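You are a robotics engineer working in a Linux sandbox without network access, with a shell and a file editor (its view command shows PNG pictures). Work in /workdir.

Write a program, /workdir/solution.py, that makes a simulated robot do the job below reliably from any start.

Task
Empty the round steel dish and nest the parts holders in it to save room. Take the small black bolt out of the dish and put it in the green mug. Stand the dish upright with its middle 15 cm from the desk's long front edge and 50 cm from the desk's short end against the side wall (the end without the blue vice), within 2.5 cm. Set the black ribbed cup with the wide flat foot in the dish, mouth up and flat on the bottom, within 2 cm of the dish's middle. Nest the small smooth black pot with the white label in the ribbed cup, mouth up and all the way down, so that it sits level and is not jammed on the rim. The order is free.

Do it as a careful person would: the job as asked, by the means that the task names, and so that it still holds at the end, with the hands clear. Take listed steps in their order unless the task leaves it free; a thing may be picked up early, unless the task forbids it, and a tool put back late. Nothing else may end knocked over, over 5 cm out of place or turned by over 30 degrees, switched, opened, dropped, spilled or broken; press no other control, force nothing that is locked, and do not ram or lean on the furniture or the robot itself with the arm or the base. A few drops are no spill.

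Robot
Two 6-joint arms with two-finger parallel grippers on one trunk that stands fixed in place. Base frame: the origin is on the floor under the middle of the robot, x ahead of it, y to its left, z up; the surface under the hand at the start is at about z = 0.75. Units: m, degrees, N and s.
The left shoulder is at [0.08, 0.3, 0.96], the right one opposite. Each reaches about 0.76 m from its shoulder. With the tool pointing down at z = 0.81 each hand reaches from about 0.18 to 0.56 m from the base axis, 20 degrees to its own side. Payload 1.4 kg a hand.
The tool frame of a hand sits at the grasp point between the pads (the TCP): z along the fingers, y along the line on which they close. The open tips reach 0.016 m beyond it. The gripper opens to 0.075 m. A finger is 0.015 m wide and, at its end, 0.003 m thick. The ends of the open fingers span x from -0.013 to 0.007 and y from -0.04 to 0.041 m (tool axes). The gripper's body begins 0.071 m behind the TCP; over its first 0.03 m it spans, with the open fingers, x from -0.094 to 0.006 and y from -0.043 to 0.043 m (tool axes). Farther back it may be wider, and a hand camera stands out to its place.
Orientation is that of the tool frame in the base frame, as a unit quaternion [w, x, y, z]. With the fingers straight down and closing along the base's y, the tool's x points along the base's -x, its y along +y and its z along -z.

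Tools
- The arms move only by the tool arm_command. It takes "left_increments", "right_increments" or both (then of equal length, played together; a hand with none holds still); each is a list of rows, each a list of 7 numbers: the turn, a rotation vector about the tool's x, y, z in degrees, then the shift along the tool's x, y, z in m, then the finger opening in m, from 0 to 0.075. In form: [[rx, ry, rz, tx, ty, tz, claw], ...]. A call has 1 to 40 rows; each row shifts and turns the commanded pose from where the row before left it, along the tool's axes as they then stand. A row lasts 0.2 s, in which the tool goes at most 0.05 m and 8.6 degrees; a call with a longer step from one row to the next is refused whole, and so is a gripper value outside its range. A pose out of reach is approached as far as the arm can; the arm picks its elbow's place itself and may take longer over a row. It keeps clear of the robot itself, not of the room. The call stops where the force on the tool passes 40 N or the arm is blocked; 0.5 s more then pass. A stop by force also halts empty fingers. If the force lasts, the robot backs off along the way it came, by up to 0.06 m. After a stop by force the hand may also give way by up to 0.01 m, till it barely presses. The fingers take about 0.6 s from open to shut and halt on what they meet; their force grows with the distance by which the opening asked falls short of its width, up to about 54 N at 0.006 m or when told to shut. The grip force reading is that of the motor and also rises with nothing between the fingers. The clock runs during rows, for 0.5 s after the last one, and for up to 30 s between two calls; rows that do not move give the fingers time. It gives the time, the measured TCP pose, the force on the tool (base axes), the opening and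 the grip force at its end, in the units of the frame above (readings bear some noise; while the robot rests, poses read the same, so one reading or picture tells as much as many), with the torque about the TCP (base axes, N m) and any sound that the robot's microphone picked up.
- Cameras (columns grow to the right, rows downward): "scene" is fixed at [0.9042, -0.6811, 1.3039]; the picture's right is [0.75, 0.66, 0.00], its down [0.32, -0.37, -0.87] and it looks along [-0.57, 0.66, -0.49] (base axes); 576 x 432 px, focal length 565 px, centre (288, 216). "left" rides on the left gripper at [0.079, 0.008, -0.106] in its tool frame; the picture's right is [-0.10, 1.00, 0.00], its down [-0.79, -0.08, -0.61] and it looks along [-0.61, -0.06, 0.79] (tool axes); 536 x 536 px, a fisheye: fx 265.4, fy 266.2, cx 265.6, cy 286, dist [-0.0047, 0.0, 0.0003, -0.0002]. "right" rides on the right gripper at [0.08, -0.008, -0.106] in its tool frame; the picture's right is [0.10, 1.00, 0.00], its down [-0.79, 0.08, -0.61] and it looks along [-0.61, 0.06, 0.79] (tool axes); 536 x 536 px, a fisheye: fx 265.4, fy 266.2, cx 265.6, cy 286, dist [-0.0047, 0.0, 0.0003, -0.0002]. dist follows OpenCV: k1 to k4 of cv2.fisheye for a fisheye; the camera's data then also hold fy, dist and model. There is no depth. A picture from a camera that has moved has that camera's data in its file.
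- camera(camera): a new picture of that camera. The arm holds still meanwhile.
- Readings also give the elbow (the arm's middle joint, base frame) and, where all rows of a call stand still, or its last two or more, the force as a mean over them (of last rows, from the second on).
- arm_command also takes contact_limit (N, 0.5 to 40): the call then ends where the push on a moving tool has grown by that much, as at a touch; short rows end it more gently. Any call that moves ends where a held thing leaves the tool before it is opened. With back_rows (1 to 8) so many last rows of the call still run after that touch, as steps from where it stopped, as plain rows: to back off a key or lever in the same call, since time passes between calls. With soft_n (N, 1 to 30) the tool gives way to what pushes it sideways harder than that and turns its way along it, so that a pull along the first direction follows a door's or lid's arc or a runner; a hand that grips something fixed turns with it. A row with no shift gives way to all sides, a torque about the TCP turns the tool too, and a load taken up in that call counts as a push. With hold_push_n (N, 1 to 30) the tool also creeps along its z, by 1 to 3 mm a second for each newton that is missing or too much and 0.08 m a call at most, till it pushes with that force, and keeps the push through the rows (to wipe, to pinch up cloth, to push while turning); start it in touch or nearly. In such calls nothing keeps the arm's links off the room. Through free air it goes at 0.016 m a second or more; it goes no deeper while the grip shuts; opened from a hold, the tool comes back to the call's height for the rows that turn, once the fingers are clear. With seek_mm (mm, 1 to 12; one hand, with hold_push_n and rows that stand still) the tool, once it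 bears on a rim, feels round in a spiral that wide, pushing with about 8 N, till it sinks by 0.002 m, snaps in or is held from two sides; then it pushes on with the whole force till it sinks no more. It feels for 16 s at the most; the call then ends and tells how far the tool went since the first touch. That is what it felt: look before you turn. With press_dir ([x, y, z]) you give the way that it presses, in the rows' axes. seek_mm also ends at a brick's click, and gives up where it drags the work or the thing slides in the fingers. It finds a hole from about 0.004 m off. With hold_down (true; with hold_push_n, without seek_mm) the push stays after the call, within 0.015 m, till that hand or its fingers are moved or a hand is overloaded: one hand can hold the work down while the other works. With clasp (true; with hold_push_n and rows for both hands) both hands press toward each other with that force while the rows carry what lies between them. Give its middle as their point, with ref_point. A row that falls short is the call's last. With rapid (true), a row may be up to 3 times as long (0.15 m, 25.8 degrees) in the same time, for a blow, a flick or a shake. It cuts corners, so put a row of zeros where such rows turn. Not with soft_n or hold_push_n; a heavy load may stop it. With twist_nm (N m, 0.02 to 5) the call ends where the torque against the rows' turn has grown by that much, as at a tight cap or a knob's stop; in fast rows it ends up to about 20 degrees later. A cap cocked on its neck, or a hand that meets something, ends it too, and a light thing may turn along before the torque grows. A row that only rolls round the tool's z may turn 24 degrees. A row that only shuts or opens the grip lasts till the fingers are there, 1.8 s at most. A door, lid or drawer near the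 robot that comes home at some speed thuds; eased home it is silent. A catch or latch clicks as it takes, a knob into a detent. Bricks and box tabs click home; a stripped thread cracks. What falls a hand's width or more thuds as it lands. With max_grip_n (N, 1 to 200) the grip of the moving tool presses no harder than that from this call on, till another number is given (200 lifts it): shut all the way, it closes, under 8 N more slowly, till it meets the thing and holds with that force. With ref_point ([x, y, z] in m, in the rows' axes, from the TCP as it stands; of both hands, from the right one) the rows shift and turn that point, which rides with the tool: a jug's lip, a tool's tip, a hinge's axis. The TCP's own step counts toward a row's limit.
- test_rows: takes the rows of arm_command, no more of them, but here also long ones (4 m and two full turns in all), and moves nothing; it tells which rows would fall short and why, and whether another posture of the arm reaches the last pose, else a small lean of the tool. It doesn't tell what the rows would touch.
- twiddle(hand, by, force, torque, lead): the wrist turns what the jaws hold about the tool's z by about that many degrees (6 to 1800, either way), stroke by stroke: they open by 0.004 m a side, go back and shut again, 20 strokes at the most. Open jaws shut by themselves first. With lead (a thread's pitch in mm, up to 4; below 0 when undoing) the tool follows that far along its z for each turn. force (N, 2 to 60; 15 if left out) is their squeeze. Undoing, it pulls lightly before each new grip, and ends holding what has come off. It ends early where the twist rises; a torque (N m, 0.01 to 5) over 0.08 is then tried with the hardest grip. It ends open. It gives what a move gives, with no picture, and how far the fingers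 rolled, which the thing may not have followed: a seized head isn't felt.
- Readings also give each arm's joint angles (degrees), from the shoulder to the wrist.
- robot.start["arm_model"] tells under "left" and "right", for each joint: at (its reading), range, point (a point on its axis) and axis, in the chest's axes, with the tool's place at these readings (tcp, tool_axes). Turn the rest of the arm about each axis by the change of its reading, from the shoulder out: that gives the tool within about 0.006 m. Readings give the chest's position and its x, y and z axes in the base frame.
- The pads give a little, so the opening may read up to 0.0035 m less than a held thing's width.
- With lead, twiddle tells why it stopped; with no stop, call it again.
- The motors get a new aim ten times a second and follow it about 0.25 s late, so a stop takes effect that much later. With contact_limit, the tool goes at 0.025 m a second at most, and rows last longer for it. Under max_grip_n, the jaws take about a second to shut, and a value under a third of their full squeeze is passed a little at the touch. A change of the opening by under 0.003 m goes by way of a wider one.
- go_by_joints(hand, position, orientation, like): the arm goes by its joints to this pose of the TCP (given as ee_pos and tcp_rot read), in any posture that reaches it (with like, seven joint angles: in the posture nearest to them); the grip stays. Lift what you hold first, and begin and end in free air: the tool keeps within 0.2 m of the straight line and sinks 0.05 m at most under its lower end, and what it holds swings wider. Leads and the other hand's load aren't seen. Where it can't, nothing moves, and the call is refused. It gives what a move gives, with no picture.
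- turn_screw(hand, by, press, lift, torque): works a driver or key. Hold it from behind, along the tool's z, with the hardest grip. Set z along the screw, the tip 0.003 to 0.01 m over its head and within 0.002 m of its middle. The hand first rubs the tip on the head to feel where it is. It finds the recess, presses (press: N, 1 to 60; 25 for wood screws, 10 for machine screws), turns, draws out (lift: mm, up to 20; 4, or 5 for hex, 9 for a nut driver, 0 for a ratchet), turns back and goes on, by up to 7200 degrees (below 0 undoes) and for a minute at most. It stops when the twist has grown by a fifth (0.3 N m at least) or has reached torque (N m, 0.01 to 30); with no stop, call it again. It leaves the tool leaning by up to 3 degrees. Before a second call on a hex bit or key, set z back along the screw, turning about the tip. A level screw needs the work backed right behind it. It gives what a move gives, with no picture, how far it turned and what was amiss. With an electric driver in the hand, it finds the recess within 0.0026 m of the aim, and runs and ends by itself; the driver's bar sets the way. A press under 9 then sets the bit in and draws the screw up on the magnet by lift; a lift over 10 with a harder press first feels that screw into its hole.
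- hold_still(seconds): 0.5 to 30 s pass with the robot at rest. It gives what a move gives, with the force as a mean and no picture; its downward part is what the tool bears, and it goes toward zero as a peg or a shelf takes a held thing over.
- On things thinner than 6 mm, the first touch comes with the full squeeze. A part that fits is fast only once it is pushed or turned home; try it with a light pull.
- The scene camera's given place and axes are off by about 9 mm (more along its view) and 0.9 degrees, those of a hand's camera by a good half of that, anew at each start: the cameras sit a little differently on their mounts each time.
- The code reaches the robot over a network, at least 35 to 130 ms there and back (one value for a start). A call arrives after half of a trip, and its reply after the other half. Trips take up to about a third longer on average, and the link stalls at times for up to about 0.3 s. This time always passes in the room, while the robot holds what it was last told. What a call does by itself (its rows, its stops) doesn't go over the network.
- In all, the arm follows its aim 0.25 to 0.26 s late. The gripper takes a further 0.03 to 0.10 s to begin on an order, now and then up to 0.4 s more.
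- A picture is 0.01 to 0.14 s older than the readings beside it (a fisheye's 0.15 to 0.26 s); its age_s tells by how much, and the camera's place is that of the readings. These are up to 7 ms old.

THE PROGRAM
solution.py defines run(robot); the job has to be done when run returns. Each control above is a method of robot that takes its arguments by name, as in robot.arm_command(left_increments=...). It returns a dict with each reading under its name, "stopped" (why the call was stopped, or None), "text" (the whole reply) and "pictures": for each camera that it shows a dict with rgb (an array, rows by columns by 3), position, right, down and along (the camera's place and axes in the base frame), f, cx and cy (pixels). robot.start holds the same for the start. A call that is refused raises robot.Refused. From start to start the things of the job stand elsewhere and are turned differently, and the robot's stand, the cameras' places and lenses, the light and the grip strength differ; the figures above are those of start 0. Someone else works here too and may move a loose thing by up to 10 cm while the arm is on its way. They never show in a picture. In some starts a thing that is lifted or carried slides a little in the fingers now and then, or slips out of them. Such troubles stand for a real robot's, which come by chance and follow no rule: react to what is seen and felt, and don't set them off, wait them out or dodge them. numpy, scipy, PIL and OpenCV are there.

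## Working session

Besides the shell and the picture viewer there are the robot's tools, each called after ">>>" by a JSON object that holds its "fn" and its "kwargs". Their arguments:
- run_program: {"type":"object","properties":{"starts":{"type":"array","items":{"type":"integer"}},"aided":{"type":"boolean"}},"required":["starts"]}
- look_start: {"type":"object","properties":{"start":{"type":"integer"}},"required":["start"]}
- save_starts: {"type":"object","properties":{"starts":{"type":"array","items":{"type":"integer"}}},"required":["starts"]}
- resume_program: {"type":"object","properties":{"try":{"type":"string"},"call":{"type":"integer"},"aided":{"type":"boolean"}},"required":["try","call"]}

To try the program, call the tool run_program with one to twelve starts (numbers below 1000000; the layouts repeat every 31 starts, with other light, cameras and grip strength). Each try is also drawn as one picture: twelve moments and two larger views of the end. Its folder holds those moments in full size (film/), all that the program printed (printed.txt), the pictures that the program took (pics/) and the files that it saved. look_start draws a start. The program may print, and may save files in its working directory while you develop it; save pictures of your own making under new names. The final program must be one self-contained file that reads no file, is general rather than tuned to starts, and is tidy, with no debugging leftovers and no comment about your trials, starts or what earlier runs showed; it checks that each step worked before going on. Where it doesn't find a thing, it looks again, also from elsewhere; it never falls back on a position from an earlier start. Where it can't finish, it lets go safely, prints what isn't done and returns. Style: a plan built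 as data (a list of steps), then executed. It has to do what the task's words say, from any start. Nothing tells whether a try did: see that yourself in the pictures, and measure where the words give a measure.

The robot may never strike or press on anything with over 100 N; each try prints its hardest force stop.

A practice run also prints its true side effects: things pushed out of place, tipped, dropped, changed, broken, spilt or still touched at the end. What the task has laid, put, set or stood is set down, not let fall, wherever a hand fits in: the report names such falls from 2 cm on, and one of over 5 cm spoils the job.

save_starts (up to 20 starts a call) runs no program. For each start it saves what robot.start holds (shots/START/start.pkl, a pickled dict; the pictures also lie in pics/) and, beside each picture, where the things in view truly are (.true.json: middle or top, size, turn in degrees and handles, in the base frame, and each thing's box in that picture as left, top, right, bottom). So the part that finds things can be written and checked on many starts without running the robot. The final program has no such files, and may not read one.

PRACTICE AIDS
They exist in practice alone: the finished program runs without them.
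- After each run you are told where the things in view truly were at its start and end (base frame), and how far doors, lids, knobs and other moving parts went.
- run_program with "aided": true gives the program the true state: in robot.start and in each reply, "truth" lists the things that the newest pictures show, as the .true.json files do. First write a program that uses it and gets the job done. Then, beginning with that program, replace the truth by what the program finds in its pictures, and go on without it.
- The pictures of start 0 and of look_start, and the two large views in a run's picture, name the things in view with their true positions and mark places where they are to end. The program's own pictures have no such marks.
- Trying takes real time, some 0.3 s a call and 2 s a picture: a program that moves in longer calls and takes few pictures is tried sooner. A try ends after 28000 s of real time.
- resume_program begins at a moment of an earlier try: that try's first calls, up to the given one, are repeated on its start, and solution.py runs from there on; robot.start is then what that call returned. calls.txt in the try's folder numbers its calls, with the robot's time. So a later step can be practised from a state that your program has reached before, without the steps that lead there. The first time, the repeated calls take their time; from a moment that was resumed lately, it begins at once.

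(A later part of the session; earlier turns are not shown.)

```bash
cd /workdir; sed -n 1046,1493p solution.py
```

```text
class Job:
    def __init__(self, robot):
        self.arms = [Arm(robot, "left"), Arm(robot, "right")]
        self.bench = Bench()
        self.busy = None  # the arm that is out over the desk
        self.rounds, self.survey_shots = 0, []
        self.bolt_hint = None  # where the bolt is likely to be while it is out of sight
        self.unsure = set()  # the things that have slipped out or gone unseen, and have not been set down well since
        self.askew = False  # whether the pot has been seen tilted since it was last let go
        self.seated = False  # whether the pot reached the cup's floor when it was last nested
        self.inspected = False

    # Moving and looking

    def travel(self, arm, tip, stance):
        if self.busy not in (arm, None):
            self.park(self.busy)
        self.busy, self.inspected = arm, False
        path = self.bench.route(arm, tip, stance)
        if path[0][0][2] > arm.tip[2] + 0.005:
            arm.creep(*path[0], step=0.02)
        arm.go(path[1:])
        arm.settle(tip, stance)

    def visit(self, arm, station):
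        *tip, yaw = station
        self.travel(arm, np.array(tip), (yaw, 0, 0))

    def park(self, arm):
        """Brings a hand to its rest, or to its last lookout if the wall may be too near for that."""
        bench, rest = self.bench, RESTS[arm.side]
        self.visit(arm, rest if self.end_found() and bench.end - bench.along @ rest[:3] > 0.2 else LOOKOUTS[arm.side][-1])
        if arm.opening < OPEN and not arm.load:
            arm.grip(OPEN)
        self.busy = None

    def draw_back(self):
        for arm in sorted(self.arms, key=lambda arm: arm is not self.busy):
            self.park(arm)

    def look_round(self):
        """Pictures from all lookouts."""
        shift, shots = LOOKOUT_SHIFTS[self.rounds % len(LOOKOUT_SHIFTS)], []
        self.rounds += 1
        for arm in self.arms:
            for lookout in np.add(LOOKOUTS[arm.side], shift):
                self.visit(arm, lookout)
                shots.append(arm.snap())
        return shots

    def look(self, arm, *wanted):
        """Takes a picture and notes where the wanted things are, and any other that has been moved. Returns what it saw."""
        bench, view = self.bench, View(arm.snap())
        held = [name for hand in self.arms if hand.load for name in (hand.load.name, *hand.load.contents)]
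        if arm.load:
            self.gauge(arm, view)
            tip, axes = arm.pose()
            view.hide(tip + arm.load_points() @ axes.T)
        seen = set()
        for name, foot in bench.sightings(view, [name for name in ROUND if name not in held]).items():
            if np.linalg.norm(foot - view.place) < 0.48:
                bench.note(name, foot, 0 if name in wanted else 0.01 + 0.08 * apart(foot, view.place))
                seen.add(name)
        if "pot" in wanted and (foot := view.fit_askew("pot", bench.things["pot"])) is not None:
            bench.note("pot", foot)
            seen.add("pot")
            self.askew = True
        if "bolt" in wanted and bench.find_bolt(view, bench.things.get("bolt", self.bolt_hint)):
            seen.add("bolt")
        return seen

    def sight(self, arm, *names):
        """Sees these things from close by, if need be from higher up.

        Failing that, the waiting hand looks whether one has been moved.
        """
        before, missing = dict(self.bench.things), set(names) - self.look(arm, *names)
        if missing:
            arm.creep(arm.tip + UP * 0.035, arm.stance, step=0.02)
            missing -= self.look(arm, *missing)
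        if "bolt" in missing:
            self.lose_bolt(self.bench.things["bolt"])
            raise Setback("the bolt was not seen from close by")
        for name in missing:
            self.look(next(other for other in self.arms if other is not arm))
            if not self.bench.within(before[name], name, 0.02):
                raise Moved(f"the {name} is not where it was")
            raise Setback(f"the {name} was not seen from close by")

    def gauge(self, arm, view):
        """Notes where a held cup or pot sits in the fingers."""
        if arm.load.name in ("cup", "pot"):
            (tip, axes), foot = arm.pose(), arm.load_foot()
            fits = [fit for name in (NESTS if arm.load.contents else [arm.load.name])
                    for fit in view.find_round(name, foot, 0.015, lambda *_: foot[2])
                    if np.linalg.norm(fit.foot - foot) < 0.02]
            if fits:
                foot = max(fits, key=merit).foot
                arm.load = arm.load._replace(foot=(foot - tip) @ axes)
            if arm.load.name == "pot" and view.fit_askew("pot", foot) is not None:
                self.askew = True

    def approach(self, arm, name, offset, stance, heights):
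        """Brings the fingertips down over a point that lies at an offset from a thing, with a look at each height."""
        bench = self.bench
        for height, go, leeway in zip(heights, (self.travel, Arm.creep), (0.025, 0.015)):
            aim = bench.things[name]
            go(arm, aim + offset + UP * height, stance)
            self.sight(arm, name)
            if not bench.within(aim, name, leeway):
                raise Moved(f"the {name} is not where it was")

    # Taking and setting down

    def take(self, arm, name, stance):
        bench = self.bench
        offset, way = grip_offset(name, stance), way_out(name, stance)
        if arm.opening != SPREAD[name]:
            arm.grip(SPREAD[name])
        self.approach(arm, name, offset + 0.035 * (way - UP), stance, (HOVER, 0.038))
        tip = bench.things[name] + offset
        if name == "bolt":
            if abs(wrap(2 * (stance[0] - bench.bolt_yaw))) > 90:
                raise Moved("the bolt has turned")
            arm.touch_down(tip, stance)
            arm.grip(0.012)
            arm.touch_down(tip, stance, ease=0.4)
        elif not arm.creep(tip, stance, way=way) and arm.tip[2] > tip[2] + 0.005:
            raise Setback(f"the fingers landed on something before they were round the {name}")
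        arm.grip(0.0)
        tip, axes = arm.pose()
        foot = bench.things[name] + (tip - offset - bench.things[name]) * [1, 1, 0]
        arm.load = Load(name, (foot - tip) @ axes, hull_of(name) @ axes, bench.contents(name), stance)
        if not arm.holds or arm.width > WIDTHS[name][1]:
            self.release(arm)
            raise Setback(f"the fingers did not get hold of the {name}")
        self.lift(arm, 0.018, stance)
        if name in ("cup", "pot"):
            self.look(arm)

    def lift(self, arm, height, stance):
        """Raises a hand. If it holds the pot in the cup, the cup gets time to slide off before it can fall far."""
        tip = arm.tip
        if arm.load and arm.load.name == "pot" and np.linalg.norm(arm.load_foot() - self.bench.floor("cup")) < 0.018:
            arm.creep(tip + UP * 0.0055, stance, step=0.005)
            arm.wait(20)
        if arm.tip[2] < tip[2] + height:
            arm.creep(tip + UP * height, stance)

    def release(self, arm):
        """Opens the fingers and draws them up clear of the thing."""
        name, stance = arm.load.name, arm.stance
        self.bench.note(name, arm.load_foot())
        self.unsure -= {name, *arm.load.contents}
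        self.askew &= name != "pot"
        arm.load = None
        arm.grip(SPREAD[name])
        tip, way = arm.tip, way_out(name, stance)
        arm.creep(tip + 0.03 * way, stance, way=way)
        arm.creep(tip + 0.03 * way + UP * 0.03, stance, step=0.02)

    def aim_into(self, arm, holder, stance):
        """Holds the load over a holder and looks. Returns where the fingertips will be once it stands in there."""
        self.approach(arm, holder, UP * FLOORS[holder] - axes_of(stance) @ arm.load.foot, stance, (0.05,))
        return self.bench.floor(holder) - axes_of(stance) @ arm.load.foot

    def set_down(self, arm, holder, target, stance):
        name = arm.load.name
        if holder == "cup":
            self.nest(arm, stance)
            self.seated = self.seat(arm, stance)
        else:
            if holder:
                # The more the hand leans, the farther outward it pushes what it sets down.
                tip = self.aim_into(arm, holder, stance) - 0.0002 * stance[1] * heading(bearing(target - arm.base))
            else:
                tip = target - axes_of(stance) @ arm.load.foot
                self.travel(arm, tip + UP * 0.025, stance)
            if not arm.touch_down(tip, stance) or arm.tip[2] > tip[2] + 0.018:
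                raise Setback(f"the {name} did not come to stand where it should")
        self.release(arm)
        self.confirm(arm, name, [other for other in HOLDERS[name] if self.bench.within(target, other, 0.03)])
        if holder == "cup" and not self.seated:
            raise Setback("the pot was neither seen nor felt to reach the cup's floor")

    def nest(self, arm, stance):
        """Lowers the pot into the cup. If it catches on the rim, it is wiggled, and then aimed anew a little to one side."""
        for nudge in [0 * UP, *0.0015 * heading(stance[0] + np.array([180, 0, 90, -90]))]:
            tip = self.aim_into(arm, "cup", stance) + nudge
            if self.askew:
                raise Moved("the pot hangs askew in the fingers")
            arm.creep(tip + UP * 0.026, stance, step=0.006, press=0.011)
            for _ in range(4):
                arm.creep(tip - UP * 0.012, stance, step=0.004, press=0.011)
                if arm.tip[2] < tip[2] + 0.01:
                    return
                arm.rock(3, 2)
                tip[:2] = arm.tip[:2]
            arm.creep(tip + UP * 0.03, stance, step=0.004)
        raise Setback("the pot did not go down into the cup")

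    def seat(self, arm, stance):
        """Rocks the pot down to the cup's floor; False if it is neither seen nor felt to get there.

        At some turns the two bind too hard for that; the pot is then lifted, turned a little and lowered again.
        It is felt to be down at the lowest height met, if that lies well below another or several turns have been tried.
        """
        twist, heights = np.copysign(13, wrap(bearing(arm.tip - arm.base) - stance[0])), []
        for turns in range(5):
            if turns:
                foot = arm.load_foot()
                self.lift(arm, 0.004, stance)
                stance, twist = stance + [twist, 0, 0], -twist
                tip = foot - axes_of(stance) @ arm.load.foot
                arm.go([(tip + UP * (arm.tip[2] - tip[2]), stance)], sense=1)
                arm.creep(tip - UP * 0.02, stance, step=0.004, press=0.011)
                if arm.tip[2] > tip[2] + 0.009:
                    self.nest(arm, stance)
            for _ in range(2):
                arm.rock(6, 5)
                heights.append(arm.tip[2])
                seen = View(arm.snap()).shows_seated(arm.load_foot())
                felt = heights[-1] < min(heights) + 0.0015 and (heights[-1] < max(heights) - 0.004 or turns > 1)
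                if seen or seen is None and felt:
                    return True
        return False

    def confirm(self, arm, name, holders):
        """Sees a thing stand upright where it was set down, and what holds it; if need be from another place."""
        self.unsure.add(name)
        if (missing := {name, *holders} - self.look(arm, name, *holders)) and not self.askew:
            if view := best_view(self.bench, [arm], self.bench.things[name], *VIEWS["open"]):
                self.travel(*view)
            self.sight(arm, *missing)
        if name == "pot" and self.askew:
            raise Moved("the pot sits askew")
        self.unsure.discard(name)

    def drop_in_mug(self, arm, stance):
        """Reaches into the mug as far as the fingers fit, and lets go of the bolt."""
        bench, offset = self.bench, dip_offset(stance)
        self.approach(arm, "mug", offset, stance, (HOVER, 0.068))
        tip = bench.things["mug"] + offset
        if arm.creep(tip + UP * 0.016, stance):
            arm.creep(tip, stance, step=0.005, press=0.008)
        if arm.tip[2] > tip[2] + 0.01:
            raise Setback("the fingers did not get down into the mug")
        arm.load = None
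        self.unsure.discard("bolt")
        self.lose_bolt(bench.floor("mug"))
        arm.grip(0.011, rows=3)
        arm.grip(0.0)
        arm.creep(tip + UP * 0.03, stance, step=0.007)
        arm.creep(tip + UP * HOVER, stance, step=0.02)
        self.look(arm, "mug")

    def lose_bolt(self, hint):
        self.bench.things.pop("bolt", None)
        self.bolt_hint = hint

    def play(self, name, move):
        holder = self.bench.holder_at(name, move.target)
        if not move.arm.load:
            self.take(move.arm, name, move.pick)
        if name == "dish":
            move = move._replace(target=move.target + self.bench.meet_halfway())
        if holder and not self.bench.within(move.target, holder, 0.025):
            raise Moved(f"the {holder} is not where it was")
        if holder == "mug":
            self.drop_in_mug(move.arm, move.place)
        else:
            self.set_down(move.arm, holder, move.target, move.place)

    def free_hands(self, but=None):
        """Sets whatever a hand holds down at a free place."""
        for arm in self.arms:
            if arm.load and arm.load.name != but:
                self.play(arm.load.name, move_aside(self.bench, self.arms, arm.load.name))

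    # The plan's steps and their checks

    def survey(self):
        self.survey_shots += self.look_round()
        self.bench.read_survey(self.survey_shots)
        self.bolt_hint = self.bench.floor("dish")
        self.draw_back()

    def surveyed(self):
        return self.bolt_hint is not None

    def find_end(self):
        """Turns the hands so that the desk's end shows beside their fingers."""
        shift, views = LOOKOUT_SHIFTS[self.rounds % len(LOOKOUT_SHIFTS)], []
        for arm, aside in product(self.arms, (-62, 62)):
            tip = np.add(LOOKOUTS[arm.side][0], shift)[:3]
            stance = np.array([bearing(self.bench.likely_end() - tip) + aside + shift[3], 0, 0])
            if arm.strain(tip, axes_of(stance)) < 1:
                self.travel(arm, tip, stance)
                views.append(View(arm.snap()))
        self.bench.read_end(views, 0)
        if not self.end_found():
            raise Setback("the desk's end at the wall was not seen")
        self.draw_back()

    def end_found(self):
        return np.isfinite(self.bench.end)

    def find_bolt(self):
        """Looks into the dish, into the mug and over the desk; first, and twice, where the bolt is likeliest to be."""
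        bench, hint = self.bench, self.bolt_hint
        left_in_mug = bench.holder_at("bolt", hint) == "mug" and "bolt" not in self.unsure
        desk = hint * [1, 1, 0] + UP * DESK + np.vstack([circle(0.05, count=3), circle(0.16, count=4)])
        places = [bench.floor("dish"), bench.floor("mug")]
        places += [place for place in desk if not (left_in_mug or bench.holder_at("bolt", place))]
        places.sort(key=lambda place: apart(place, hint))
        for place in [places[0], *places]:
            holder = bench.holder_at("bolt", place)
            if view := best_view(bench, self.arms, place, *VIEWS["mug" if holder == "mug" else "open"]):
                self.travel(*view)
                self.bolt_hint = place
                if "bolt" in self.look(view[0], "bolt", holder):
                    return
                bench.mishaps.append(view)
        self.bolt_hint = hint
        if not left_in_mug:
            raise Setback("the bolt was not seen")
        print("The bolt was let go inside the mug, but does not show in it.")
        bench.things["bolt"] = bench.floor("mug")

    def bolt_found(self):
        return "bolt" in self.bench.things

    def clear_spot(self):
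        name = self.bench.in_the_way()[0]
        self.free_hands(but=name)
        self.play(name, move_aside(self.bench, self.arms, name))

    def spot_clear(self):
        return not self.bench.in_the_way() or self.placed("dish")

    def target(self, name):
        return self.bench.spot if name == "dish" else self.bench.floor(HOLDERS[name][0])

    def bring(self, name):
        """Carries a thing to where it belongs.

        It goes to a free place first if no one hand reaches both places, or if it has to be stood level again.
        """
        bench, target = self.bench, self.target(name)
        self.free_hands(but=name)
        move = None if name == "pot" and self.askew else direct_move(bench, self.arms, name, target)
        self.play(name, move or move_aside(bench, self.arms, name, target))

    def placed(self, name):
        held = {arm.load.name for arm in self.arms if arm.load}
        if name in held | self.unsure - {"bolt"} or name == "pot" and (self.askew or not self.seated):
            return False
        in_use = name == "dish" and (held or self.bench.contents("dish"))
        return self.bench.within(self.target(name), name, 0.02 if in_use else LEEWAY[name])

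    def inspect(self):
        for arm in self.arms:
            self.visit(arm, LOOKOUTS[arm.side][-1])
            self.look(arm)
        self.inspected = True

    def is_inspected(self):
        return self.inspected

    def recover(self):
        """After a setback: draws back, sets down what is still held, and looks where everything is."""
        if not self.surveyed():
            return
        if arm := self.busy:
            self.bench.mishaps.append((arm, arm.tip, arm.stance))
        self.let_go()
        self.bench.locate([View(shot) for shot in self.look_round()])
        if self.bolt_found() and not self.placed("bolt"):
            self.lose_bolt(self.bench.things["bolt"])

    def let_go(self):
        bench, arm = self.bench, self.busy
        if arm is None:
            return
        if arm.load and not arm.holds:
            name, foot, arm.load = arm.load.name, arm.load_foot(), None
            foot[2] = bench.support(name, foot)
            self.unsure.add(name)
            if name == "bolt":
                self.lose_bolt(foot)
            else:
                bench.note(name, foot)
        if arm.tip[2] < DESK + 0.16:
            self.lift(arm, max(0.03, DESK + 0.06 - arm.tip[2]), arm.stance)
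        self.free_hands()


LEEWAY = {"bolt": 0.032, "dish": 0.012, "cup": 0.014, "pot": 0.006}  # how far from its target a thing may be seen
TRIES = 8

# A step is taken, with its arguments, while its check fails, provided that the steps it needs are done.
Step = namedtuple("Step", "key text action check arguments needs")
PLAN = [
    Step("survey", "survey the desk", Job.survey, Job.surveyed, (), ()),
    Step("end", "see where the desk ends", Job.find_end, Job.end_found, (), ("survey",)),
    Step("find", "see where the bolt is", Job.find_bolt, Job.bolt_found, (), ("end",)),
    Step("bolt", "put the bolt in the mug", Job.bring, Job.placed, ("bolt",), ("find",)),
    Step("clear", "clear the dish's spot", Job.clear_spot, Job.spot_clear, (), ("bolt",)),
    Step("dish", "stand the dish on its spot", Job.bring, Job.placed, ("dish",), ("clear",)),
    Step("cup", "set the ribbed cup in the dish", Job.bring, Job.placed, ("cup",), ("dish",)),
    Step("pot", "nest the pot in the cup", Job.bring, Job.placed, ("pot",), ("cup",)),
    Step("inspect", "draw back and look over the result", Job.inspect, Job.is_inspected, (), ("survey",)),
]


def steps_done(job):
    done = set()
    for step in PLAN:
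        if done.issuperset(step.needs) and step.check(job, *step.arguments):
            done.add(step.key)
    return done


def attempt(job, what, action, *arguments):
    """Runs an action; returns the trouble that it met, if any."""
    try:
        action(job, *arguments)
    except Exception as trouble:
        print(f"Setback while trying to {what}: {trouble}")
        return trouble
    return None


def run(robot):
    job, tries = Job(robot), Counter()
    while True:
        done = steps_done(job)
        due = [step for step in PLAN if step.key not in done and done.issuperset(step.needs) and tries[step] < TRIES]
        if not due:
            break
        step = due[0]
        tries[step] += 1
        trouble = attempt(job, step.text, step.action, *step.arguments)
        if trouble and not isinstance(trouble, Moved):
            attempt(job, "recover", Job.recover)
    attempt(job, "let go", Job.let_go)
    attempt(job, "draw back", Job.draw_back)
    print("\n".join(f"Not done: {step.text}" for step in PLAN if step.key not in done) or "All done.")
```

```bash
cd /workdir; cat runs/054_start130/solution.py | head -30; cat runs/054_start130/printed.txt | head -20; cp runs/054_start130/solution.py solution.py
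```

```text
import numpy as np
def run(robot):
    r = robot.start
    print(np.round(r['right_ee_pos'], 4), round(r['right_width'], 4), r['right_wrist_force'], r['stopped'], [(t['name'][:5], t['centre'], t['tilt']) for t in r.get('truth', []) if t['name'][:10] in ('short five', 'steel part')])
[ 0.464  -0.1327  0.7824] 0.007 [-2.2, -0.7, 2.7] None [('short', [0.46, -0.141, 0.768], 2), ('steel', [0.46, -0.13, 0.771], 0)]
```

>>> {"fn": "resume_program", "kwargs": {"try": "051_start130", "call": 62, "aided": true}}

```text
start 130: the program ran to its end; ended at 82 s after 0 calls; force stops 0; side effects: none; picture: runs/055_start130/film.png
truly, at the start (base frame, m): short five-millimetre bolt middle [0.46, -0.141, 0.767], turned -90.0 degrees; mug middle [0.505, -0.314, 0.797], turned -20.0 degrees; steel parts dish middle [0.46, -0.13, 0.771], turned -90.0 degrees; desk front strip top [0.445, -0.6, 0.75], turned -90.0 degrees; ribbed end cap middle [0.378, 0.26, 0.762], turned 174.0 degrees; small black pot middle [0.498, 0.237, 0.767], turned 117.0 degrees; medium eight-millimetre bolt middle [0.608, 0.173, 0.755], turned -80.0 degrees; long eight-millimetre bolt middle [0.601, 0.463, 0.755], turned -100.0 degrees; vented controller lid middle [0.659, -0.122, 0.784], turned -61.0 degrees; short eight-millimetre bolt middle [0.666, 0.449, 0.755], turned -60.0 degrees; cross screwdriver middle [0.615, -0.55, 0.765], turned -82.0 degrees; black controller box middle [0.666, -0.119, 0.766], turned -69.0 degrees; chalk stub middle [0.719, 0.488, 0.755], turned -66.0 degrees; chalk stick middle [0.751, 0.478, 0.755], turned -80.0 degrees; black controller box cord middle [0.767, 0.128, 0.764]; long six-millimetre bolt middle [0.745, 0.063, 0.754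], turned 110.0 degrees
truly, at the end (base frame, m): short five-millimetre bolt middle [0.457, -0.138, 0.768], turned -80.0 degrees; mug middle [0.505, -0.314, 0.797], turned -20.0 degrees; steel parts dish middle [0.46, -0.13, 0.771], turned -90.0 degrees; desk front strip top [0.445, -0.6, 0.75], turned -90.0 degrees; ribbed end cap middle [0.378, 0.26, 0.762], turned 174.0 degrees; small black pot middle [0.498, 0.237, 0.767], turned 117.0 degrees; vented controller lid middle [0.659, -0.122, 0.784], turned -61.0 degrees; black controller box middle [0.666, -0.119, 0.766], turned -69.0 degrees; medium eight-millimetre bolt middle [0.608, 0.173, 0.755], turned -80.0 degrees; long six-millimetre bolt middle [0.745, 0.063, 0.754], turned 110.0 degrees; short six-millimetre bolt middle [0.789, 0.052, 0.754], turned 60.0 degrees; black controller box cord middle [0.767, 0.128, 0.764]; six-millimetre nut middle [0.81, 0.085, 0.752], turned -73.0 degrees; long eight-millimetre bolt middle [0.601, 0.463, 0.755], turned -100.0 degrees; cross screwdriver middle [0.615, -0.55, 0.765], turned -82.0 degrees
[ 0.4601 -0.1338  0.7863] 0.0034 [-1.8, -0.9, 0.2] None [('short', [0.457, -0.138, 0.768], 25), ('steel', [0.46, -0.13, 0.771], 0)]
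```

>>> {"fn": "resume_program", "kwargs": {"try": "051_start130", "call": 63, "aided": true}}

```text
start 130: the program ran to its end; ended at 83 s after 0 calls; force stops 1, the hardest at 40 N; side effects: none; picture: runs/056_start130/film.png
truly, at the start (base frame, m): short five-millimetre bolt middle [0.46, -0.141, 0.767], turned -90.0 degrees; mug middle [0.505, -0.314, 0.797], turned -20.0 degrees; steel parts dish middle [0.46, -0.13, 0.771], turned -90.0 degrees; desk front strip top [0.445, -0.6, 0.75], turned -90.0 degrees; ribbed end cap middle [0.378, 0.26, 0.762], turned 174.0 degrees; small black pot middle [0.498, 0.237, 0.767], turned 117.0 degrees; medium eight-millimetre bolt middle [0.608, 0.173, 0.755], turned -80.0 degrees; long eight-millimetre bolt middle [0.601, 0.463, 0.755], turned -100.0 degrees; vented controller lid middle [0.659, -0.122, 0.784], turned -61.0 degrees; short eight-millimetre bolt middle [0.666, 0.449, 0.755], turned -60.0 degrees; cross screwdriver middle [0.615, -0.55, 0.765], turned -82.0 degrees; black controller box middle [0.666, -0.119, 0.766], turned -69.0 degrees; chalk stub middle [0.719, 0.488, 0.755], turned -66.0 degrees; chalk stick middle [0.751, 0.478, 0.755], turned -80.0 degrees; black controller box cord middle [0.767, 0.128, 0.764]; long six-millimetre bolt middle [0.745, 0.063, 0.754], turned 110.0 degrees
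truly, at the end (base frame, m): short five-millimetre bolt middle [0.456, -0.139, 0.767], turned -81.0 degrees; mug middle [0.505, -0.314, 0.797], turned -20.0 degrees; steel parts dish middle [0.46, -0.13, 0.771], turned -90.0 degrees; desk front strip top [0.445, -0.6, 0.75], turned -90.0 degrees; ribbed end cap middle [0.378, 0.26, 0.762], turned 174.0 degrees; small black pot middle [0.498, 0.237, 0.767], turned 117.0 degrees; vented controller lid middle [0.659, -0.122, 0.784], turned -61.0 degrees; black controller box middle [0.666, -0.119, 0.766], turned -69.0 degrees; medium eight-millimetre bolt middle [0.608, 0.173, 0.755], turned -80.0 degrees; long six-millimetre bolt middle [0.745, 0.063, 0.754], turned 110.0 degrees; short six-millimetre bolt middle [0.789, 0.052, 0.754], turned 60.0 degrees; black controller box cord middle [0.767, 0.128, 0.764]; six-millimetre nut middle [0.81, 0.085, 0.752], turned -73.0 degrees; long eight-millimetre bolt middle [0.601, 0.463, 0.755], turned -100.0 degrees; cross screwdriver middle [0.615, -0.55, 0.765], turned -82.0 degrees
[ 0.4637 -0.1322  0.7933] 0.0 [-1.1, -0.7, 1.8] stopped in row 1 (right hand): the force on the tool passed its limit at 40 N (the readings are from after the stop); the commanded pose is now the measured one [('short', [0.456, -0.139, 0.767], 60), ('steel', [0.46, -0.13, 0.771], 0)]
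```

```bash
cd /workdir; sed -n 20,130p runs/051_start130/calls.txt | tr '\n' ';' | cut -c1-3500; sed -n 1,38p solution.py >/dev/null; sed -n 1,185p dev/sol.py
```

```text
20 23.0 s camera;21 24.8 s arm_command;22 26.1 s hold_still;23 26.2 s camera;24 27.6 s arm_command;25 29.0 s hold_still;26 29.1 s camera;27 41.9 s arm_command;28 42.7 s arm_command;29 44.5 s arm_command;30 45.3 s arm_command;31 49.2 s arm_command;32 50.0 s arm_command;33 51.3 s hold_still;34 51.4 s camera;35 55.8 s arm_command;36 59.0 s arm_command;37 59.8 s arm_command;38 61.1 s hold_still;39 61.2 s camera;40 63.0 s arm_command;41 63.8 s arm_command;42 64.6 s arm_command;43 65.4 s arm_command;44 66.2 s arm_command;45 67.0 s arm_command;46 68.3 s hold_still;47 68.4 s camera;48 70.1 s arm_command;49 70.9 s arm_command;50 71.7 s arm_command;51 72.5 s arm_command;52 73.3 s arm_command;53 74.1 s arm_command;54 75.0 s arm_command;55 75.8 s arm_command;56 77.0 s arm_command;57 77.8 s arm_command;58 78.7 s arm_command;59 79.5 s arm_command;60 80.7 s arm_command;61 81.5 s arm_command;62 82.4 s arm_command;63 83.1 s arm_command;64 83.9 s arm_command;65 84.7 s arm_command;66 85.5 s arm_command;67 86.3 s arm_command;68 87.1 s arm_command;69 87.9 s arm_command;70 91.5 s arm_command;71 92.3 s arm_command;72 93.9 s arm_command;73 97.0 s arm_command;74 98.2 s hold_still;75 98.3 s camera;76 100.4 s arm_command;77 101.7 s hold_still;78 101.8 s camera;79 103.0 s arm_command;80 104.3 s hold_still;81 104.4 s camera;82 106.6 s arm_command;83 107.4 s arm_command;84 109.8 s arm_command;85 110.6 s arm_command;86 111.9 s hold_still;87 112.0 s camera;88 115.7 s arm_command;89 117.0 s hold_still;90 117.0 s camera;91 118.9 s arm_command;92 119.7 s arm_command;93 120.9 s hold_still;94 121.0 s camera;95 122.5 s arm_command;96 123.8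 s hold_still;97 123.9 s camera;98 135.6 s arm_command;99 136.4 s arm_command;100 137.7 s hold_still;101 137.8 s camera;102 141.7 s arm_command;103 145.0 s arm_command;104 145.8 s arm_command;105 147.1 s hold_still;106 147.1 s camera;107 148.9 s arm_command;108 149.7 s arm_command;109 150.5 s arm_command;110 151.3 s arm_command;111 152.1 s arm_command;112 152.9 s arm_command;113 154.2 s hold_still;114 154.3 s camera;115 156.1 s arm_command;116 156.8 s arm_command;117 157.7 s arm_command;118 158.4 s arm_command;119 159.2 s arm_command;120 160.1 s arm_command;121 160.8 s arm_command;122 161.6 s arm_command;123 162.8 s arm_command;124 163.7 s arm_command;125 164.4 s arm_command;126 165.2 s arm_command;127 166.4 s arm_command;128 167.2 s arm_command;129 168.0 s arm_command;130 168.8 s arm_command;
"""Put the bolt in the mug, stand the dish on its spot, and nest the ribbed cup and the pot in it.

The hands first survey the desk and calibrate themselves on their own fingertips and on the room's
straight lines. Every grasp and every set-down is then aimed from close by with the hand's camera.

Lengths are in m. A "stance" is a tool orientation (yaw, lean, cant) in degrees: the tool points down,
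its camera looks along the yaw, the fingers lean outward by lean, and their closing line tilts by cant.
"""
from collections import Counter, namedtuple
from copy import copy
from itertools import product

import cv2
import numpy as np
from scipy.ndimage import gaussian_filter1d, maximum_filter1d
from scipy.optimize import least_squares
from scipy.signal import fftconvolve, find_peaks
from scipy.spatial.transform import Rotation

DESK = 0.75
FROM_FRONT, FROM_END = 0.15, 0.50
FLOORS = {"mug": 0.007, "dish": 0.013, "cup": 0.003}  # how high a thing's inner floor lies above its foot
DISH_SLANT = 22
UP = np.array([0.0, 0.0, 1.0])

OPEN = 0.075
# The fingers' opening before they take a thing, and its range once they have a good hold of it.
SPREAD = {"bolt": 0.026, "dish": 0.034, "cup": OPEN, "pot": OPEN}
WIDTHS = {"bolt": (0.001, 0.012), "dish": (0.001, 0.012), "cup": (0.050, 0.062), "pot": (0.044, 0.062)}
BACKLASH = 0.016  # how far the command runs ahead before a hand turns back
SPRING = 540  # the push of a hand, in N for each m that its command runs ahead
TIP = np.array([0.006, 0.0, 0.016])  # the fingers' leading corner, in tool axes
# A finger's cross-sections: tool z, tool x of its far edge, thickness at the near and at the far edge.
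FINGER = [(0.016, -0.007, 0.003, 0.003), (-0.012, -0.031, 0.012, 0.006), (-0.040, -0.060, 0.028, 0.012),
          (-0.055, -0.094, 0.036, 0.02), (-0.070, -0.094, 0.036, 0.036)]
SHELF = np.array([[-0.09, -0.425, 0.80], [0.155, 0.425, 0.86]])  # the part of the trunk that bears the arms


class Setback(Exception):
    """A step did not work out this time."""


class Moved(Setback):
    """A thing is not as the hand expected, but has been seen as it is now."""


def turn(vector):
    return Rotation.from_rotvec(vector).as_matrix()


def unit(v):
    return v / np.linalg.norm(v, axis=-1, keepdims=True)


def heading(degrees):
    a = np.radians(degrees)
    return np.stack([np.cos(a), np.sin(a), 0 * a], -1)


def bearing(v):
    return np.degrees(np.arctan2(v[..., 1], v[..., 0]))


def wrap(degrees):
    return (degrees + 180) % 360 - 180


def apart(a, b):
    return np.linalg.norm((a - b)[..., :2], axis=-1)


def axes_of(stance):
    yaw, lean, cant = np.reshape(stance, (-1, 3)).T
    return Rotation.from_euler("ZXY", np.c_[yaw, cant, 180 - lean], degrees=True).as_matrix().reshape(*np.shape(stance), 3)


def stance_of(axes):
    yaw, cant, pitch = Rotation.from_matrix(axes).as_euler("ZXY", degrees=True)
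    return np.array([yaw, wrap(180 - pitch), cant])


def picture_axes(picture):
    return Rotation.from_matrix(np.stack([picture["right"], picture["down"], picture["along"]], 1)).as_matrix()


def box_corners(xs, ys, zs):
    return np.array([[x, y, z] for x in xs for y in ys for z in zs], float)


def finger_sections(opening, side):
    return [np.array([[x, side * (opening / 2 + t), z] for x, t in ((0.007, 0), (0.007, near), (far, thin), (far, 0))])
            for z, far, near, thin in FINGER]


def hand_points(opening):
    """Points all over the hand, its camera and its wrist, from the fingertips' leading corner, in tool axes."""
    parts = [box_corners(np.linspace(-0.094, 0.007, 5), np.linspace(-0.07, 0.07, 6), (-0.06, -0.1)),
             box_corners((-0.12, -0.06, 0.0), (-0.04, 0, 0.04), (-0.13, -0.2)),
             box_corners((0.03, 0.06, 0.085, 0.102), (-0.027, 0, 0.027), (-0.088, -0.125))]
    for side in (-1, 1):
        sections = finger_sections(opening, side)
        parts += [np.linspace(a, b, 3, endpoint=False).reshape(-1, 3) for a, b in zip(sections, sections[1:])]
    return np.vstack(parts) - TIP


class Arm:
    """One arm. Its poses are those of the fingertips' leading corner, with the wrist's errors taken out."""

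    def __init__(self, robot, side):
        self.robot, self.side, self.reading = robot, side, robot.start
        self.opening = OPEN
        self.load = None
        self.sense = 0  # whether it last crept up (1) or down (-1)
        self.wrist_error = np.zeros(3)
        tcp, axes = self.read_pose()
        picture = robot.start["pictures"][side]
        self.camera_place = (picture["position"] - tcp) @ axes
        self.camera_axes = axes.T @ picture_axes(picture)

        model = robot.start["arm_model"][side]
        point, roll_axis = np.array(model["point"]), np.array(model["axis"][6])
        wrist = point[6] + roll_axis * ((point[5] - point[6]) @ roll_axis)
        self.wrist = np.array(model["tool_axes"]) @ (wrist - model["tcp"])
        self.base = np.array([*point[0, :2], point[1, 2]]) + robot.start["chest position"]
        limbs = np.diff([point[1], point[3], point[4], wrist], axis=0)
        self.links = [apart(point[1], point[0]), *np.linalg.norm(limbs, axis=1)]

    def read_pose(self):
        w, x, y, z = self.reading[self.side + "_tcp_rot"]
        return np.array(self.reading[self.side + "_ee_pos"]), Rotation.from_quat([x, y, z, w]).as_matrix()

    def wrist_axes(self, tcp, axes):
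        """The three wrist joints' axes, as rows."""
        pitch = heading(bearing(tcp + axes @ self.wrist - self.base) + 90)
        return np.array([pitch, unit(np.cross(pitch, axes[:, 2])), axes[:, 2]])

    def true_axes(self, tcp, axes, direction=1):
        return turn(direction * self.wrist_error @ self.wrist_axes(tcp, axes)) @ axes

    def pose(self):
        tcp, axes = self.read_pose()
        axes = self.true_axes(tcp, axes)
        return tcp + axes @ TIP, axes

    @property
    def tip(self):
        return self.pose()[0]

    @property
    def stance(self):
        return stance_of(self.pose()[1])

    @property
    def width(self):
        return self.reading[self.side + "_width"]

    @property
    def holds(self):
        """Whether the fingers are still shut on what they took."""
        return self.load is not None and self.width > WIDTHS[self.load.name][0]

    def load_foot(self):
        tip, axes = self.pose()
        return tip + axes @ self.load.foot

    def load_points(self):
        """Points all over the load, as hand_points gives them."""
        return self.load.foot + self.load.body

    def strain(self, tips, axes):
        """How near these poses take the joints to their ends: 0 is easy, 1 is the most that will do."""
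        offset, upper, fore, hand = self.links
        wrist = tips + axes @ (self.wrist - TIP) - self.base
        ahead = heading(bearing(wrist))
        across = np.cross(UP, ahead)
        x, z = axes[..., 0], axes[..., 2]
        down = unit(z - across * (z * across).sum(-1, keepdims=True))
        joint = wrist - hand * down - offset * ahead
        span = np.linalg.norm(joint, axis=-1)
        bend = np.arccos(np.clip((span ** 2 - upper ** 2 - fore ** 2) / (2 * upper * fore), -1, 1))
        shoulder = np.arctan2((joint * ahead).sum(-1), joint[..., 2]) - np.arcsin(fore * np.sin(bend) / span)
        pitch = wrap(np.degrees(np.arctan2((down * ahead).sum(-1), down[..., 2]) - shoulder - bend)) - 14
        level = np.cross(across, down)
        roll = np.degrees(np.arctan2((np.cross(level, x) * z).sum(-1), (level * x).sum(-1)))
        terms = [(span - (upper + fore - 0.045)) / 0.04, (np.degrees(bend) - 135) / 20, (abs(pitch) - 76) / 10,
```

```bash
cd /workdir; cp dev/sol.py solution.py; md5sum solution.py; ls dev | tr '\n' ' '; ls /tmp/*.py | tr '\n' ' '; ls runs/051_start130/pics | tail -5
```

```text
1a0d2a76c10cf9f0f1b705606e9e1e4f  solution.py
base.py build.sh calls.py calls2.py ev.py exp.py good_022.py good_030.py good_040.py good_044.py good_051.py h.py jt.py jt2.py judge.py log_tail.py m1.png m2.png manh.py mont.py mugs.py p1_head.py p2_arm.py p3_vision.py p4_survey.py p5_bench.py p6_job.py pics.py pnp.py pnp0.py r_tail.py seat2.pkl seat_views.pkl shape.py shape2.py shape3.py show.py sol.py summ.py summ2.py surv0.pkl surv1.pkl t1.py t10.py t11.py t12.py t13.py t14.py t15.py t16.py t17.py t18.py t19.py t2.py t20.py t21.py t22.py t23.py t24.py t25.py t26.py t27.py t28.py t29.py t3.py t30.py t31.py t32.py t33.py t34.py t35.py t36.py t37.py t38.py t39.py t4.py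 t40.py t41.py t42.py t43.py t44.py t45.py t46.py t47.py t48.py t49.py t5.py t50.py t51.py t52.py t53.py t54.py t55.py t6.py t7.py t8.py t9.py tips.py tr.py vis.py x_head.py /tmp/a.py /tmp/b.py /tmp/b1.py /tmp/c.py /tmp/d.py /tmp/e.py /tmp/ed.py /tmp/f.py /tmp/fit_held.py /tmp/s.py /tmp/sol_old.py /tmp/tail1.py /tmp/v.py 354_left.png
358_left.json
358_left.png
364_right.json
364_right.png
```

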